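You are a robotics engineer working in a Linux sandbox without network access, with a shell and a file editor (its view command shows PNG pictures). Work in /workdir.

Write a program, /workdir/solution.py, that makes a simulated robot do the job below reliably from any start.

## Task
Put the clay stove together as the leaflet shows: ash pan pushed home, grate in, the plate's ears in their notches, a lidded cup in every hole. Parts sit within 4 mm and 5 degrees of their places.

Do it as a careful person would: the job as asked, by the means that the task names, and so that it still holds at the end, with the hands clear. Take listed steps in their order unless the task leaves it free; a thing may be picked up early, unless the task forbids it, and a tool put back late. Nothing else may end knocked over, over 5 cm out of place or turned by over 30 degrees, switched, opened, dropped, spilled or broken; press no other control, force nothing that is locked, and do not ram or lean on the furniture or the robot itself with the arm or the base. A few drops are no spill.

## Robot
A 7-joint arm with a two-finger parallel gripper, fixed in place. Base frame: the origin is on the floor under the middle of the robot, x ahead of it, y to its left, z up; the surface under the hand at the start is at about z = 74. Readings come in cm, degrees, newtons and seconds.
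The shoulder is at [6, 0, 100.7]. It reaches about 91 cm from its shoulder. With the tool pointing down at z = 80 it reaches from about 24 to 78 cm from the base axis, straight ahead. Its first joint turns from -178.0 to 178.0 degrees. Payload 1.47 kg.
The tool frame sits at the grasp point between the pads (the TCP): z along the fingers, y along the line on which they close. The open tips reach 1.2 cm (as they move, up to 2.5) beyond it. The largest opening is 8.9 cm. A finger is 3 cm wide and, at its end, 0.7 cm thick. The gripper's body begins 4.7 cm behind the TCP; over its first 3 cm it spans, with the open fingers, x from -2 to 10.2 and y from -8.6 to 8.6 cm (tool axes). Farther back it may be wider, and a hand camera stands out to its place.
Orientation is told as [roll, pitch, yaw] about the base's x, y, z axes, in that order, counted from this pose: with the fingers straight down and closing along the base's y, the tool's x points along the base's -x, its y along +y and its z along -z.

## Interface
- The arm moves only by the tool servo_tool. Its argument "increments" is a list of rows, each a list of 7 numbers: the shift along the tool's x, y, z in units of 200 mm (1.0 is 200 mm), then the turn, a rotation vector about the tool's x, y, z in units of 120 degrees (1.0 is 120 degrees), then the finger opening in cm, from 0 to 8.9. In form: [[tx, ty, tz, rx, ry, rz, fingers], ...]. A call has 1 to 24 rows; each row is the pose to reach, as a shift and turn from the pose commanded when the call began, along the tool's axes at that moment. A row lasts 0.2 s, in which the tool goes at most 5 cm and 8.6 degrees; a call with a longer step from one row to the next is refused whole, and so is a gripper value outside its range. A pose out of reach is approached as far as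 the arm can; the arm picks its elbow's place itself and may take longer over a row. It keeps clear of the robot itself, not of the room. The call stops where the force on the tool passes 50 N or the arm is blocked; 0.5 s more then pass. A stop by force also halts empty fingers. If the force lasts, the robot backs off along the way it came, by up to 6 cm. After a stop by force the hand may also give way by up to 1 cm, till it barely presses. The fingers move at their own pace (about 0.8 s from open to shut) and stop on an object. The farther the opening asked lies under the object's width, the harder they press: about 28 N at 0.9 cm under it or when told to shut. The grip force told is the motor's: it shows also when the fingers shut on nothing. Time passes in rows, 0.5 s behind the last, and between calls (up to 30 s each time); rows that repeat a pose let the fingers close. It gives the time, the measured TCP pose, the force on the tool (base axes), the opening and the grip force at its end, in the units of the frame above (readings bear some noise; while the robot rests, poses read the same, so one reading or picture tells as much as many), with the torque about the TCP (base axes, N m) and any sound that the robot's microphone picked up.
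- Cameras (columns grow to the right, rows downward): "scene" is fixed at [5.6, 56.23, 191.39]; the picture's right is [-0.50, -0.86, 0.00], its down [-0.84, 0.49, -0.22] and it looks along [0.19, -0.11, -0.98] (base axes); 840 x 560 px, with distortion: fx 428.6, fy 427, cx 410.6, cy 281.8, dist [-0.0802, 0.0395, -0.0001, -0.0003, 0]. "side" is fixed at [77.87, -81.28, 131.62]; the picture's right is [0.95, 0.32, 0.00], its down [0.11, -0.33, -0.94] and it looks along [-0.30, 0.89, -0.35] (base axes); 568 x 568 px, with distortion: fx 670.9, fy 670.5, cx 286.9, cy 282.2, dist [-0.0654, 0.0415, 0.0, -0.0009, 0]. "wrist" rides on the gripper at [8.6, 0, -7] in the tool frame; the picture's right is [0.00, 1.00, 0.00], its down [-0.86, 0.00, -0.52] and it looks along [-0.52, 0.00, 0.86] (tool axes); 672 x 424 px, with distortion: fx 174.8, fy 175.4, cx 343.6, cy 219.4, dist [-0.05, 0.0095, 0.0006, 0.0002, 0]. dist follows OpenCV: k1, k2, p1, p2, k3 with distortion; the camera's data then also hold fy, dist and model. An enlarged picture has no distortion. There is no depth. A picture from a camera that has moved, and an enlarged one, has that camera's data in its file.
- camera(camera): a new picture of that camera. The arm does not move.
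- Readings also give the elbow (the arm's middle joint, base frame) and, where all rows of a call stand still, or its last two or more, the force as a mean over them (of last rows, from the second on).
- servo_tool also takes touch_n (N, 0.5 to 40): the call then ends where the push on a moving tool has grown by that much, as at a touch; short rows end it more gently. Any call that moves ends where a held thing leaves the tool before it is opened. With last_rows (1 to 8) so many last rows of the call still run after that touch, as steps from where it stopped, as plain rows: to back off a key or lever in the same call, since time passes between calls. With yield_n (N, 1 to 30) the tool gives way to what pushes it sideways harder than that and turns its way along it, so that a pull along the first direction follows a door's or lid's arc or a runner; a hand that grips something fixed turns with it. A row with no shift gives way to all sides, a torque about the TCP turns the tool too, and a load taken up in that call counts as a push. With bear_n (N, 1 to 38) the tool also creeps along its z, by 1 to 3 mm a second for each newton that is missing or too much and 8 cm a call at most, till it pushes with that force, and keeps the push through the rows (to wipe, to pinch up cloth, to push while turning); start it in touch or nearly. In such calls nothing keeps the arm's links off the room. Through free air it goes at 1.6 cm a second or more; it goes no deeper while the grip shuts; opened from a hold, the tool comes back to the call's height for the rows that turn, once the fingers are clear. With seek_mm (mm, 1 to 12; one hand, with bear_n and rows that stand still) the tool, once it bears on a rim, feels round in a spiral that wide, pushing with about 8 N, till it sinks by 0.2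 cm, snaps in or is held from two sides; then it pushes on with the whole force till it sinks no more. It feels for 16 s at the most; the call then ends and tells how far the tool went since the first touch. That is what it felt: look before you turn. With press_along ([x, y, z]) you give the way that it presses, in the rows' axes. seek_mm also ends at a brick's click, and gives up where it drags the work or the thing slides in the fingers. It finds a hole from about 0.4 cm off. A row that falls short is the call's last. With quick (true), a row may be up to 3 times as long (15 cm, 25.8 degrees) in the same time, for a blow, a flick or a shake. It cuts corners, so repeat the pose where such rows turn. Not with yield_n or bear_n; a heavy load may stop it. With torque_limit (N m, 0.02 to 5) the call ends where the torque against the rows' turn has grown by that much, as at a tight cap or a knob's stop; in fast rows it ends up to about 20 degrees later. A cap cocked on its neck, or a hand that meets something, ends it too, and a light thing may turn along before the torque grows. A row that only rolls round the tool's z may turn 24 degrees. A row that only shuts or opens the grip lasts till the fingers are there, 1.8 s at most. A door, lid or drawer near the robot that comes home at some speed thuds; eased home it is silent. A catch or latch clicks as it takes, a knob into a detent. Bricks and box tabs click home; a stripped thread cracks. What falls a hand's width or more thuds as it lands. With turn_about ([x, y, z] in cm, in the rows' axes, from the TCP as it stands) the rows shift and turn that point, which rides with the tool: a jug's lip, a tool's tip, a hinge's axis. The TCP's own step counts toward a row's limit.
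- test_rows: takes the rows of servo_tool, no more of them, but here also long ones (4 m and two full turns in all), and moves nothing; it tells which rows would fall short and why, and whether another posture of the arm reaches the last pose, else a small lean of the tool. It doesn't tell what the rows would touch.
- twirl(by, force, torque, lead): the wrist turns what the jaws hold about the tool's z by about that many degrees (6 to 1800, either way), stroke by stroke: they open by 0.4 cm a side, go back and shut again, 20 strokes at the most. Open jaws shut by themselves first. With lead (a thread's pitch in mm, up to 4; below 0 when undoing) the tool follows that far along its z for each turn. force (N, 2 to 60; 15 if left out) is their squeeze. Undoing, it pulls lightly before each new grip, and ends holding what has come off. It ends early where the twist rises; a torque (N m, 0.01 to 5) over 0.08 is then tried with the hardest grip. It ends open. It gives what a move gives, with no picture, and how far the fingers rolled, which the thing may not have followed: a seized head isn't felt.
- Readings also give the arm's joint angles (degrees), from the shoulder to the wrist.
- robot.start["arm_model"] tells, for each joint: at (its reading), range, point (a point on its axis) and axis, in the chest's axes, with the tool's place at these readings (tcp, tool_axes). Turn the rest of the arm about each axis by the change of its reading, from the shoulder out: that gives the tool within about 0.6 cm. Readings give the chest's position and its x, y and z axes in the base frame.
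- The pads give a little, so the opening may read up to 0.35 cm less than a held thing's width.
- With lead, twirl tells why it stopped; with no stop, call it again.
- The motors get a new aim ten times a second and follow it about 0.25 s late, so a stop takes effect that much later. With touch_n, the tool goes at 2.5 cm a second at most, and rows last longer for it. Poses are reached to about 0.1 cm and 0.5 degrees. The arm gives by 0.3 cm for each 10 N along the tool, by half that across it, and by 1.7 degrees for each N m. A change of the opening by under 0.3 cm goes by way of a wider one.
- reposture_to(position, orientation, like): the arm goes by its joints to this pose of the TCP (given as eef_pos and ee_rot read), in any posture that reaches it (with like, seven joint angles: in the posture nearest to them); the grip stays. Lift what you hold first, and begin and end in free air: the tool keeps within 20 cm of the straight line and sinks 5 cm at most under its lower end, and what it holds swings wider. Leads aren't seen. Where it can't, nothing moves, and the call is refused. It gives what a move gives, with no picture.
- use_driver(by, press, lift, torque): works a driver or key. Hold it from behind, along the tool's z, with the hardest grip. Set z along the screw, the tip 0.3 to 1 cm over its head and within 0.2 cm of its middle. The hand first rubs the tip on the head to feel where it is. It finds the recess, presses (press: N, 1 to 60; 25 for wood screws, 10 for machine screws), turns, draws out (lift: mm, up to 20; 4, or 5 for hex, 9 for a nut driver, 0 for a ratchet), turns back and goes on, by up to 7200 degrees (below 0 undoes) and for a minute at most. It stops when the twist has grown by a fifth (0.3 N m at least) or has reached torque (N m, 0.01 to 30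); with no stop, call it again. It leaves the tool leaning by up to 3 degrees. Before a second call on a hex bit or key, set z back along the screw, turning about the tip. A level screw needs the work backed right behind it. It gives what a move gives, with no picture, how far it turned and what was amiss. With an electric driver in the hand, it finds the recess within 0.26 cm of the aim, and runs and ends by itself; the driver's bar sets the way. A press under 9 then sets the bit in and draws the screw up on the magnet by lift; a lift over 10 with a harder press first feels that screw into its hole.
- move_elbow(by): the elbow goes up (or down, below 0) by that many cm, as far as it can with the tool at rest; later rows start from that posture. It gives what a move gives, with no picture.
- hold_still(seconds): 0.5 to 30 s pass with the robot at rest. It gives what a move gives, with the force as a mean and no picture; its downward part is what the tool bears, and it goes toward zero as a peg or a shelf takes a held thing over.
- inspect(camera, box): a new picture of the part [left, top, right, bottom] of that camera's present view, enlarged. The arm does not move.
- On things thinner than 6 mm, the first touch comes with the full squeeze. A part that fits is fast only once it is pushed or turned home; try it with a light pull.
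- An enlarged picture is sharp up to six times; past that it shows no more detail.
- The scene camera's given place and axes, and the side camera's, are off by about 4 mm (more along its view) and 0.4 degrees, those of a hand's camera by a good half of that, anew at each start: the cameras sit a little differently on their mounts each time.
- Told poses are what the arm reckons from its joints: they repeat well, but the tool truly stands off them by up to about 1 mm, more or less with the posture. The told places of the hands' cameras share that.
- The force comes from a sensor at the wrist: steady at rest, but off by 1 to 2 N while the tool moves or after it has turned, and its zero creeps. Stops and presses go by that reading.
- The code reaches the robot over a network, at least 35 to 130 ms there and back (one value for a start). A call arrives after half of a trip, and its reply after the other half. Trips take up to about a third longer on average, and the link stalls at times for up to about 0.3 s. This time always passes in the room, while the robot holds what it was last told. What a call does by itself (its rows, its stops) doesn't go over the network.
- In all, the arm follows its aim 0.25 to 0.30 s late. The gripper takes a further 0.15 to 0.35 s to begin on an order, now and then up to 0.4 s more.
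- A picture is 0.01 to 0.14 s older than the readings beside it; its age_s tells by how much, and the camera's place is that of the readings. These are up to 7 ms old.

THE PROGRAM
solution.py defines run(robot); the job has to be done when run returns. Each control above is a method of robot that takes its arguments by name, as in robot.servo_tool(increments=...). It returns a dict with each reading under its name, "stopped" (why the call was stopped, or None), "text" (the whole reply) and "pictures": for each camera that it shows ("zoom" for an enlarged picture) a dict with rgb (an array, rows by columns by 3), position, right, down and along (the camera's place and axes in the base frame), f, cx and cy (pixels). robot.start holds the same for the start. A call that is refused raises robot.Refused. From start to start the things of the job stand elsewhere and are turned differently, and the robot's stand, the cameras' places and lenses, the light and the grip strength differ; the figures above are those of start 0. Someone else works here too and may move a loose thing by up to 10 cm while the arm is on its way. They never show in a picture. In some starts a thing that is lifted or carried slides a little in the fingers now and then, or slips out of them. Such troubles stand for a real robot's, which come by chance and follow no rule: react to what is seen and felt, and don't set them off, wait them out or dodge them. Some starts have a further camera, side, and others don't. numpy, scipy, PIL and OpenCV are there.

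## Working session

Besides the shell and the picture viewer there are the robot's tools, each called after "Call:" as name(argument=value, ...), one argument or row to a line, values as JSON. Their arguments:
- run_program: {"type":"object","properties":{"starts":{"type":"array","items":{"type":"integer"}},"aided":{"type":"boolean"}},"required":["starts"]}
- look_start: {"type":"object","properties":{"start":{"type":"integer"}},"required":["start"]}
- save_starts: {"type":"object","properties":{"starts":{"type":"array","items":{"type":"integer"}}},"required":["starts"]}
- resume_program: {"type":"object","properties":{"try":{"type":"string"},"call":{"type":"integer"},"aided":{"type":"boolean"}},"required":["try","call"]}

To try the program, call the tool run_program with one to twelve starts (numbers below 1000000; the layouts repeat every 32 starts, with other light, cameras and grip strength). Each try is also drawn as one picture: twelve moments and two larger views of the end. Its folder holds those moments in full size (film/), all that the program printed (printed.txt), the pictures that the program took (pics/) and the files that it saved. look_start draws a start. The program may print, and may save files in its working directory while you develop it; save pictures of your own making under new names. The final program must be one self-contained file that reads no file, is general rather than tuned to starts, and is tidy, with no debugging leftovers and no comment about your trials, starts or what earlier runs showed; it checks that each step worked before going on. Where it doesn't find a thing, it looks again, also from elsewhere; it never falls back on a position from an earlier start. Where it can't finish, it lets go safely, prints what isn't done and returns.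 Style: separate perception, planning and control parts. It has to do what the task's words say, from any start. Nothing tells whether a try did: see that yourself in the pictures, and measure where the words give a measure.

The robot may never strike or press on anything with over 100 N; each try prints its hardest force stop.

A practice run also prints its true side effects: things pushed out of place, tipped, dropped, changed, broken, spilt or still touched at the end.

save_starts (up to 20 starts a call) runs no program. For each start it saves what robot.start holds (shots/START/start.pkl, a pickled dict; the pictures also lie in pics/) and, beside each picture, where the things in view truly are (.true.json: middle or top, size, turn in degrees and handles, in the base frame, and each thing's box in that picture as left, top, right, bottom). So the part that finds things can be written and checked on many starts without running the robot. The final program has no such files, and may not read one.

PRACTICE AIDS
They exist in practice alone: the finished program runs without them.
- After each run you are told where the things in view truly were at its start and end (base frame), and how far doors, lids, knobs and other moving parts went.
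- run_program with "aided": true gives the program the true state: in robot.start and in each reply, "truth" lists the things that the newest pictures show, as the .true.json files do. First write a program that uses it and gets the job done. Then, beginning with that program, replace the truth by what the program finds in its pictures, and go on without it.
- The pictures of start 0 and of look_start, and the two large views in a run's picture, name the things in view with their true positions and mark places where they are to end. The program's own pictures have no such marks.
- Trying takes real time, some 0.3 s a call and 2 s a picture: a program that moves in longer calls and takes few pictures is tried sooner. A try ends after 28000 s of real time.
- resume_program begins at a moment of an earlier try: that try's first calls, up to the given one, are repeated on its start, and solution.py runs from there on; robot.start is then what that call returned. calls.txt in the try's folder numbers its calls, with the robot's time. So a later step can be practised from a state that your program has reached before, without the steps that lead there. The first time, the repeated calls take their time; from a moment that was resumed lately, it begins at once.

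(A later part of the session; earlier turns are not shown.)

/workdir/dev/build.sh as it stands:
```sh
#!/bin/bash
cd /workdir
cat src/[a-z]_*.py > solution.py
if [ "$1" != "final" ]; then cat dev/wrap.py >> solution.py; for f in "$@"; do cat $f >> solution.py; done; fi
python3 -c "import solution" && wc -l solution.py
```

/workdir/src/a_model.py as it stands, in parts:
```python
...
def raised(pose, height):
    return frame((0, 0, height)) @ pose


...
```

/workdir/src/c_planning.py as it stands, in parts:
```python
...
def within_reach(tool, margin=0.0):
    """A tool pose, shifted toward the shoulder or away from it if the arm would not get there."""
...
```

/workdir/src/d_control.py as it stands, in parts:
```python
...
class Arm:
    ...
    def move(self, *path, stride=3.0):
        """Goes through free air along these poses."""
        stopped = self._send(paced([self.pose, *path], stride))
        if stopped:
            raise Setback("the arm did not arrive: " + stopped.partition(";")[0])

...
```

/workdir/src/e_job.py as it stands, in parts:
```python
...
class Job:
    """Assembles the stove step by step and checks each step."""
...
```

```bash
cd /workdir; cat > dev/lift.py <<'EOF'

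# dev only: lift the hand before a resumed run
_run0=Job.run
def _run1(s):
    s.arm.move(within_reach(raised(s.arm.pose,22),2.0))
    _run0(s)
Job.run=_run1
Job.fit_cups=Job.fit_lids=lambda s:None
EOF
dev/build.sh dev/lift.py; cat dev/wrap.py; cat dev/lg.sh
```

```text
1970 solution.py


# ---- DEV ----
import pickle as _pk, time as _tm, traceback as _tb
np.set_printoptions(precision=2, suppress=True, linewidth=200)
_N={'clay stove':STOVE,'ash pan':PAN,'fire grate':GRATE,'mould plate':PLATE,'clay cake cup':CUP,'clay cup lid':LID}
class _D: f=None; truth=None; n=0; t=0; job=None; rec=[]; pics=0; prev=None; depth=0
def _log(*a):
    print('[%d %.0f]'%(_D.n,_D.t),' '*_D.depth,*a,file=_D.f,flush=True)
def _fmt(o): return '%s %s yaw %s tilt %s z %s'%(o['name'][-5:],o['centre'],o.get('yaw'),o.get('tilt'),o.get('foot_top_z'))
class _R:
    def __init__(s,r): s._r=r; s.start=r.start; s.Refused=r.Refused
    def __getattr__(s,k):
        fn=getattr(s._r,k)
        def call(**kw):
            _D.n+=1
            try: r=fn(**kw)
            except s._r.Refused as e:
                _log('REFUSED',k,e); raise
            _D.t=r.get('time_s',_D.t)
            for p in r.get('pictures',{}).values(): _D.pics+=1; p['id']=_D.n
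            if k not in('camera','inspect','hold_still'):
                extra={q:r[q] for q in r if q not in ('stopped','text','time_s','eef_pos','ee_rot','force','mean force','torque','grip_width','finger_force','joint angles','elbow',"joints allow a turn about the tool's z of",'chest position','chest axes','truth','pictures')}
                _log('.',k[:5],len(kw.get('increments',[])),kw.get('touch_n',''),r['eef_pos'],r['ee_rot'],'F',r['force'],'w',r['grip_width'],'q',[round(q) for q in r['joint angles']],('STOP '+r['stopped'][:150]) if r['stopped'] else '',extra or '', r['text'][:120].replace('\n',' ') if 'short' in r['text'] else '')
            if r.get('truth'):
                T=r['truth']; held=_D.job and _D.job.load
                if _D.prev is not None:
                    for o in T:
                        same=[p for p in _D.prev if p['name']==o['name']]
                        near=held and _N.get(o['name']) is held.kind and np.linalg.norm(np.array(o['centre'])-(r.get('eef_pos') or _D.job.arm.pose[:3,3]))<6
                        if near and 'eef_pos' in r and k=='servo_tool': _log('     held',np.subtract(o['centre'],r['eef_pos']),'yaw',o['yaw'],'tilt',o['tilt'],o['foot_top_z'])
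                        if not near and not any(np.linalg.norm(np.subtract(p['centre'],o['centre']))<0.15 and abs(p.get('tilt',0)-o.get('tilt',0))<2 for p in same): _log('   CHANGED',_fmt(o))
                _D.prev=T+[p for p in (_D.prev or []) if p not in T][:60]; _D.truth=T
            return r
        return call
def _vs(kind,pose):
    c=[o for o in _D.truth or [] if _N.get(o['name']) is kind]
    if not c: return ''
    h=max(q[4] for q in kind.columns); mid=moved(pose,(0,0,h/2))
    o=min(c,key=lambda o:np.linalg.norm(mid-o['centre']))
    return 'err %s dyaw %.1f true tilt %s'%(mid-o['centre'],wrapped(yaw_of(pose)-o['yaw'],kind.period or 360) if kind.period or kind is STOVE else 0,o.get('tilt'))
def _kind(edges):
    for k in _N.values():
        if edges is k.edges or edges is k.seated_edges: return k
    for k in _N.values():
        if (np.abs(k.edges['point']-edges['point'][0]).sum(1)<1e-6).any(): return k
_view_init=View.__init__
def _vi(s,picture,fix): _view_init(s,picture,fix); s.id=picture.get('id'); s.picture=picture; s.tool=_D.job.arm.pose
View.__init__=_vi
def _pack(v): return dict(pic={k:(cv2.imencode('.jpg',np.asarray(x),[1,96])[1] if k=='rgb' else x) for k,x in v.picture.items()},fix=inverse(told_place(v.picture))@v.pose,tool=v.tool,clear=np.packbits(v.clear))
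_views={}
_measure=measure
def measure(views,edges,guess,*a,**k):
    p,s=_measure(views,edges,guess,*a,**k); kind=_kind(edges)
    _log('measure pic',*[v.id for v in views],kind and kind.name,p[:3,3],'yaw %.1f tilt %.1f share %.2f'%(yaw_of(p),tilt_of(p),s),'moved',p[:3,3]-guess[:3,3],_vs(kind,p) if kind else '')
    for view in views: _views[view.id]=_pack(view); _D.rec.append(dict(id=view.id,kind=kind and kind.name,edges=edges,guess=guess,pose=p,share=s,truth=_D.truth,args=a))
    return p,s
_fs=fit_silhouette
def fit_silhouette(views,kind,centre,heights):
    t=_tm.process_time(); p,s=_fs(views,kind,centre,heights)
    _log('SILHOUETTE pic',*[v.id for v in views],kind.name,p[:3,3],'tilt %.0f share %.2f cpu %.0f'%(tilt_of(p),s,_tm.process_time()-t),_vs(kind,p))
    for v in views: _views[v.id]=_pack(v)
    _D.sil.append(dict(ids=[v.id for v in views],kind=kind.name,centre=centre,heights=heights,pose=p,share=s,truth=_D.truth))
    return p,s
_D.sil=[]
_calibrate=calibrate
def calibrate(views,stove):
    f,p,s=_calibrate(views,stove); _log('calibrate',f[:3,3],rotation_vector(f),p[:3,3],'yaw %.2f share %.2f'%(yaw_of(p),s),_vs(STOVE,p))
    for v in views: _views[v.id]=dict(_pack(v),fix=inverse(told_place(v.picture))@v.pose@f); _D.rec.append(dict(id=v.id,kind='stove',edges=STOVE.edges,guess=stove,pose=p,share=s,truth=_D.truth))
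    return f,p,s
def _trace(cls,name):
    fn=getattr(cls,name)
    def w(s,*a,**k):
        (_log if cls is not World else lambda *a:0)('>',name,*[x.kind.name+str(x.pose[:3,3]) if isinstance(x,Part) else x.name for x in a if isinstance(x,(Part,Kind))]); _D.depth+=1
        try: return fn(s,*a,**k)
        except Setback as e:
            if not getattr(e,'seen',0): e.seen=1; _log('SETBACK',e)
            raise
        finally:
            _D.depth-=1
            if cls is World:
                _views[a[0].id]=_pack(a[0]); _log('world pic',a[0].id,' '.join('%s(%.1f,%.1f)'%(p.kind.name[-5:],*p.pose[:2,3]) for p in s.parts if not p.seated), *(['leaflet',s.leaflet[:2,3],round(yaw_of(s.leaflet))] if name=='survey' and s.leaflet is not None else []))
    setattr(cls,name,w)
for _c in [c for c in list(globals().values()) if isinstance(c,type) and c.__name__ in ('Job','Handler')]:
    for _n,_f in list(vars(_c).items()):
        if callable(_f) and not isinstance(_f,staticmethod) and _n[0]!='_' and _n not in('suspects','look_at','look_from','__init__','run','steps','wide_views','check_load','pan_at','part_view','stove_view','travel','is_holding','close_up','_follow_route','open_place','attempt','grasp','locate','look_at_load','let_go','loose','hover'): _trace(_c,_n)
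_trace(World,'survey'); _trace(World,'notice')
_send0=Arm._send
def _send(s,poses,**k):
    r=_send0(s,poses,**k)
    if not r:
        a,b=offset(poses[-1],s.pose)
        if abs(a).max()>0.12 or abs(b).max()>0.6: _log('   miss',a,b)
    return r
Arm._send=_send
_job_init=Job.__init__
def _ji(s,r): _job_init(s,r); _D.job=getattr(s,'hand',s)
Job.__init__=_ji
_run=run
def run(robot):
    _D.f=open('log.txt','w'); _D.truth=_D.prev=robot.start.get('truth'); t0=_tm.time(); c0=_tm.process_time()
    try: _run(_R(robot))
    except Exception: _log(_tb.format_exc()); print(_tb.format_exc()[-700:])
    _log('END real %.0f cpu %.0f pics %d'%(_tm.time()-t0,_tm.process_time()-c0,_D.pics))
    if _D.truth:
        o=[o for o in _D.truth if o['name']=='clay stove']
        if o:
            S=inverse(upright(*o[0]['centre'][:2],74,o[0]['yaw']))
            for q in _D.truth: _log('FINAL',q['name'],moved(S,q['centre']),round(wrapped(q.get('yaw',0)-o[0]['yaw'])),q.get('tilt'))
    _pk.dump(dict(rec=_D.rec,views=_views,sil=_D.sil),open('rec.pkl','wb'))
#!/bin/bash
# lg.sh run from to
awk -v a=$2 -v b=$3 '{n=substr($1,2)+0; if(n>=a&&n<=b)print}' /workdir/runs/$1*/log.txt | grep -v 'FINAL\| miss ' | sed 's/  */ /g; s/STOP stopped in/STOP/; s/the force on the tool changed by as much as was asked.*/touch/; s/, /,/g' | cut -c1-${4:-170}
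```

Call:
resume_program(
  try="035_start5004",
  call=57,
  aided=true,
)

```text
start 5004: the program ran to its end; ended at 342 s after 127 calls; force stops 0; side effects: none; picture: runs/037_start5004/film.png
truly, at the start (base frame, cm): clay stove middle [38.0, 48.4, 79.3], turned -47.0 degrees; ash pan middle [-3.0, 75.2, 75.6], turned -131.0 degrees; fire grate middle [10.0, 58.2, 75.7], turned 132.0 degrees; mould plate middle [24.9, 76.5, 76.2], turned 39.0 degrees; clay cake cup middle [31.1, 28.9, 75.2], turned -62.0 degrees; clay cup lid middle [41.6, 14.1, 75.7], turned -122.0 degrees; clay cake cup middle [57.1, 39.5, 75.2], turned -168.0 degrees; clay cup lid middle [67.9, 31.6, 75.7], turned 151.0 degrees; clay cake cup middle [69.1, 4.2, 75.2], turned -49.0 degrees; clay cup lid middle [73.2, 11.5, 75.7], turned 78.0 degrees; clay cake cup middle [46.7, 25.9, 75.2], turned 164.0 degrees; clay cup lid middle [18.0, 40.8, 75.7], turned 22.0 degrees; clay cake cup middle [34.9, 21.2, 75.2], turned 53.0 degrees; clay cup lid middle [50.6, 11.3, 75.7], turned 54.0 degrees; clay cake cup middle [61.4, 18.4, 75.2], turned -54.0 degrees; clay cup lid middle [60.5, -0.5, 75.7], turned -167.0 degrees
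truly, at the end (base frame, cm): clay stove middle [38.0, 48.4, 79.3], turned -47.0 degrees; ash pan middle [33.9, 44.7, 76.2], turned -47.0 degrees; fire grate middle [38.1, 48.4, 80.7], turned 100.0 degrees; mould plate middle [38.0, 48.4, 85.9], turned -47.0 degrees; clay cake cup middle [53.1, 30.9, 75.2], turned -45.0 degrees; clay cup lid middle [41.6, 14.1, 75.7], turned -122.0 degrees; clay cake cup middle [57.1, 39.5, 75.2], turned -168.0 degrees; clay cup lid middle [67.9, 31.6, 75.7], turned 151.0 degrees; clay cake cup middle [69.1, 4.2, 75.2], turned -49.0 degrees; clay cup lid middle [73.2, 11.5, 75.7], turned 78.0 degrees; clay cake cup middle [46.7, 25.9, 75.2], turned 164.0 degrees; clay cup lid middle [16.1, 42.8, 75.7], turned 25.0 degrees; clay cake cup middle [34.9, 21.2, 75.2], turned 53.0 degrees; clay cup lid middle [50.6, 11.3, 75.7], turned 54.0 degrees; clay cake cup middle [61.4, 18.4, 75.2], turned -54.0 degrees; clay cup lid middle [60.5, -0.5, 75.7], turned -167.0 degrees
The stove is put together.
```

```bash
cd /workdir; dev/lg.sh 037 20 75 200 | head -120
```

```text
[20 151] measure pic 11 stove [37.69 48.55 74. ] yaw -2.4 tilt 0.0 share 0.61 moved [-1.39 -0.61 -0. ] err [-0.31 0.15 -0. ] dyaw 44.6 true tilt 0
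[20 151] measure pic 11 stove [37.72 48.54 73.99] yaw -47.2 tilt 0.0 share 0.65 moved [ 0.02 -0.01 -0.01] err [-0.28 0.14 -0.01] dyaw -0.2 true tilt 0
[20 151] calibrate [ 0.18 0.04 -0.09] [0.06 0.25 0.14] [38. 48.36 73.99] yaw -47.24 share 0.77 err [-0. -0.04 -0.01] dyaw -0.2 true tilt 0
[20 151] > fit_pan
[20 151] > start_pan ash pan[-2. 84. 74.]
[20 151] > pick_for ash pan[-2. 84. 74.]
[20 151] > draw_near ash pan[-2. 84. 74.]
[21 156] . servo 20 [3.5,79.03,87.79] [-0.3,37.9,-84.8] F [0.2,0.1,0.2] w 8.89 q [79,50,17,76,-21,18,8] 
[23 158] world pic 23 grate(10.0,58.0) plate(24.8,76.6) cup(35.1,20.9) cup(47.0,25.8) cup(53.3,30.8) cup(57.4,39.6) cup(61.8,18.3) cup(69.7,3.9) lid(16.1,42.6) lid(41.9,13.7) lid(50.8,11.0) lid(61.2,-
[24 158] measure pic 24 ash pan [-1.76 83.86 74. ] yaw -122.7 tilt 0.0 share 0.95 moved [-0.48 0.49 0. ] err [ 0.04 -0.04 0. ] dyaw 0.3 true tilt 0
[25 160] . servo 6 [3.57,78.75,81.19] [-0.3,37.7,-86.2] F [0.2,0.0,-0.2] w 8.89 q [82,56,12,76,-23,12,12] 
[27 161] measure pic 27 ash pan [-1.8 83.85 74.01] yaw -122.7 tilt 0.0 share 0.94 moved [-0.05 -0.02 0. ] err [-0. -0.05 0.01] dyaw 0.3 true tilt 0
[28 163] . servo 3 [3.47,78.75,80.8] [0.1,38.1,-86.0] F [0.0,0.1,-0.2] w 8.89 q [82,56,11,76,-23,11,13] 
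[29 165] . servo 1 [3.48,78.76,80.81] [0.1,38.1,-86.0] F [0.2,0.2,-0.3] w 0.0 q [82,56,11,76,-23,11,13] 
[30 167] . servo 9 6 [3.62,78.63,77.58] [0.1,38.1,-86.0] F [0.1,0.1,-0.3] w 0.0 q [83,60,10,75,-23,8,13] 
[31 172] . servo 22 15 [4.42,68.78,77.56] [0.1,38.1,-86.0] F [0.1,0.8,1.9] w 0.0 q [86,44,1,106,-25,-8,19] 
[31 172] CHANGED h pan [0.6,76.7,75.6] yaw -138.0 tilt 0 z [74.0,77.2]
[32 174] . servo 8 [4.42,68.85,87.82] [0.1,38.0,-86.1] F [-0.2,0.0,0.5] w 0.0 q [77,31,13,108,-24,4,15] 
[32 174] > pick ash pan[-0.93 73.91 74.01]
[33 178] . servo 11 [-1.0,73.85,86.83] [-0.3,19.8,-32.7] F [-0.6,-0.5,0.5] w 8.84 q [71,62,42,54,-23,62,-48] 
[35 179] world pic 35 grate(10.0,58.0) plate(24.8,76.6) cup(35.1,20.9) cup(47.0,25.8) cup(53.3,30.8) cup(57.4,39.6) cup(61.8,18.3) cup(69.7,3.9) lid(16.1,42.6) lid(41.9,13.7) lid(50.8,11.0) lid(61.2,-
[36 181] . servo 5 [0.59,76.78,86.81] [-0.2,20.2,-47.8] F [-0.2,-0.1,0.2] w 8.84 q [76,66,38,45,-23,60,-35] 
[38 182] world pic 38 grate(10.0,58.0) plate(24.8,76.6) cup(35.1,20.9) cup(47.0,25.8) cup(53.3,30.8) cup(57.4,39.6) cup(61.8,18.3) cup(69.7,3.9) lid(16.1,42.6) lid(41.9,13.7) lid(50.8,11.0) lid(61.2,-
[39 182] measure pic 39 ash pan [ 0.61 76.64 74.01] yaw -138.1 tilt 0.0 share 0.96 moved [0.05 0.08 0.01] err [0.01 0.04 0.01] dyaw -0.1 true tilt 0
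[40 185] . servo 6 [0.62,76.65,80.12] [0.3,20.2,-48.1] F [-0.1,0.1,0.0] w 8.84 q [75,69,36,51,-24,52,-34] 
[42 186] measure pic 42 ash pan [ 0.58 76.63 74.01] yaw -138.0 tilt 0.0 share 0.95 moved [-0.03 -0.01 0. ] err [-0.02 0.03 0.01] dyaw 0.0 true tilt 0
[43 188] . servo 3 [0.6,76.74,79.85] [0.2,19.9,-48.1] F [-0.2,-0.1,0.1] w 8.84 q [75,70,36,49,-24,52,-34] 
[44 190] . servo 9 6 [0.5,76.6,76.49] [0.1,19.9,-48.1] F [-0.2,0.2,0.1] w 8.84 q [76,72,35,50,-24,49,-35] 
[45 192] . servo 1 [0.53,76.62,76.56] [0.0,20.0,-47.9] F [-0.3,0.3,1.5] w 7.41 q [76,72,35,49,-24,50,-35] 
[45 192] > set_down
[46 197] . servo 22 [21.18,32.85,85.04] [0.1,20.5,42.9] F [0.0,0.0,-1.4] w 7.41 q [-19,38,86,129,-29,72,-135] 
[46 197] held [ 0.02 0.05 -1.04] yaw -47.0 tilt 1 [82.3,85.7]
[47 198] . servo 2 [21.29,32.87,82.05] [-0.3,19.7,42.8] F [-0.5,-0.1,-1.7] w 7.41 q [-15,39,81,131,-32,67,-134] 
[47 198] held [ 0.11 0.13 -0.95] yaw -47.0 tilt 0 [79.4,82.7]
[48 201] . servo 12 4 [21.24,32.95,77.3] [0.3,19.9,43.0] F [-0.2,0.6,-1.1] w 7.41 q [-9,42,72,132,-38,61,-132] 
[48 201] held [ 0.06 0.15 -1. ] yaw -47.0 tilt 0 [74.7,78.0]
[49 203] . servo 11 3 [21.25,32.93,76.62] [0.2,19.9,42.9] F [-0.2,-0.1,0.2] w 7.41 q [-8,43,70,132,-38,61,-132] STOP row 7: touch
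[49 203] held [ 0.05 0.07 -1.02] yaw -47.0 tilt 0 [74.0,77.3]
[50 204] . servo 1 [21.25,32.93,76.62] [0.2,19.9,42.9] F [0.0,0.1,0.1] w 8.89 q [-8,43,70,132,-38,61,-132] 
[51 206] . servo 8 [21.29,32.97,86.92] [0.2,20.0,42.8] F [-0.2,-0.3,-0.1] w 8.89 q [-21,37,90,128,-28,74,-135] 
[51 206] > pick ash pan[21.26 32.95 74. ]
[52 210] . servo 16 [24.42,39.92,109.92] [-0.1,0.0,-52.0] F [0.1,0.0,-0.1] w 8.89 q [-52,14,125,103,-11,85,-53] 
[53 214] . repos 0 [24.41,39.91,109.9] [0.0,-0.2,-51.8] F [-0.1,-0.2,0.1] w 8.89 q [62,-7,3,103,0,84,-63] 
[54 218] . servo 16 [21.1,32.93,86.51] [0.3,-5.0,42.7] F [-0.5,0.1,0.0] w 8.89 q [70,-15,-4,152,-4,38,-153] 
[56 219] world pic 56 grate(10.0,58.0) plate(24.8,76.6) cup(47.0,25.8) cup(53.3,30.8) cup(57.4,39.6) cup(61.8,18.3) cup(69.7,3.9) lid(50.8,11.0) lid(61.2,-0.8) lid(68.3,31.5) lid(73.4,11.1) h pan(21.5
[57 219] measure pic 57 ash pan [21.41 32.95 74. ] yaw -47.5 tilt 0.0 share 0.75 moved [-0.13 -0.02 0. ] err [ 0.11 -0.05 0. ] dyaw -0.5 true tilt 0
[58 222] . servo 6 [21.26,32.88,79.86] [-0.2,-4.9,42.6] F [-0.2,-0.3,-0.1] w 8.89 q [69,-3,-4,155,-6,24,-152] 
[60 223] measure pic 60 ash pan [21.45 32.94 74.01] yaw -47.5 tilt 0.0 share 0.76 moved [ 0.04 -0.01 0. ] err [ 0.15 -0.06 0.01] dyaw -0.5 true tilt 0
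[61 224] . servo 3 [21.38,32.85,79.54] [-0.2,-5.0,42.6] F [-0.2,0.1,-0.1] w 8.89 q [69,-3,-4,155,-6,24,-152] 
[62 227] . servo 9 6 [21.4,32.86,76.3] [0.3,-4.9,42.6] F [0.3,0.1,-0.1] w 8.89 q [68,4,-3,155,-5,16,-153] 
[63 228] . servo 1 [21.39,32.87,76.32] [0.4,-4.9,42.6] F [-0.1,0.8,0.7] w 7.41 q [68,4,-3,155,-4,16,-153] 
[64 230] . servo 10 [19.97,31.64,80.28] [0.2,-4.9,42.6] F [-0.1,0.0,-1.1] w 7.41 q [72,-7,-6,158,-6,25,-151] 
[64 230] held [ 0.03 0.06 -0.68] yaw -47.0 tilt 0 [78.0,81.2]
[66 232] measure pic 66 ash pan [20.04 31.6 78.14] yaw -47.4 tilt 0.2 share 0.90 moved [-0. -0.13 0.13] err [ 0.05 -0.09 0.14] dyaw -0.4 true tilt 0
[66 232] measure pic 66 ash pan [20.04 31.6 78.14] yaw -47.4 tilt 0.2 share 0.90 moved [-0. -0.13 0.13] err [ 0.05 -0.09 0.14] dyaw -0.4 true tilt 0
[67 236] . servo 15 5.0 [23.68,35.25,77.01] [0.2,-4.9,42.6] F [0.1,0.0,-1.1] w 7.41 q [70,7,-6,149,-3,19,-156] 
[67 236] held [ 0.02 0.05 -0.71] yaw -47.0 tilt 0 [74.7,77.9]
[68 241] . servo 22 5.0 [27.13,38.51,77.17] [0.2,-5.3,42.6] F [-0.1,0.1,-1.6] w 7.41 q [67,13,-6,140,-1,22,-160] 
[68 241] held [ 0.07 0.09 -0.77] yaw -47.0 tilt 0 [74.8,78.1]
[69 243] . servo 6 3 [27.3,38.53,76.89] [0.3,-5.5,43.1] F [0.0,-0.2,0.2] w 7.41 q [67,14,-5,140,-1,21,-161] STOP row 6: touch
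[69 243] held [ 0. 0.07 -0.79] yaw -47.0 tilt 1 [74.4,77.8]
[70 244] . servo 1 [27.24,38.46,76.86] [0.3,-5.5,43.1] F [-0.1,0.1,0.1] w 8.89 q [67,14,-5,140,-1,21,-161] 
[70 244] CHANGED h pan [27.2,38.5,76.0] yaw -47.0 tilt 2 z [74.0,77.9]
[71 246] . servo 8 [27.26,38.59,87.16] [0.3,-5.2,43.1] F [-0.1,0.1,-0.1] w 8.89 q [66,-1,-4,136,-2,40,-160] 
[71 246] > push_pan_home ash pan[27.38 38.49 74.7 ]
[72 248] . servo 6 [19.98,31.61,86.73] [-0.3,-0.2,42.6] F [-0.2,0.2,0.6] w 8.89 q [67,-15,-1,151,-1,44,-156] 
[74 249] measure pic 74 ash pan [27.03 38.19 74.67] yaw -47.1 tilt 0.6 share 0.95 moved [-0.35 -0.3 -0.04] err [-0.18 -0.32 0.27] dyaw -0.1 true tilt 2
[75 251] . servo 6 [18.24,29.96,81.73] [0.2,0.0,42.8] F [0.1,-0.1,-0.5] w 0.99 q [68,-12,0,158,0,34,-155] 
```

```bash
cd /workdir; dev/build.sh final; awk 'length>120' solution.py | wc -l; grep -n -i 'truth\|open(\|pickle\|DEV\|debug' solution.py; python3 -m pyflakes solution.py 2>&1 | head; rm -rf /tmp/src_038; cp -r src /tmp/src_038
```

```text
1852 solution.py
0
python3.13: No module named pyflakes
```

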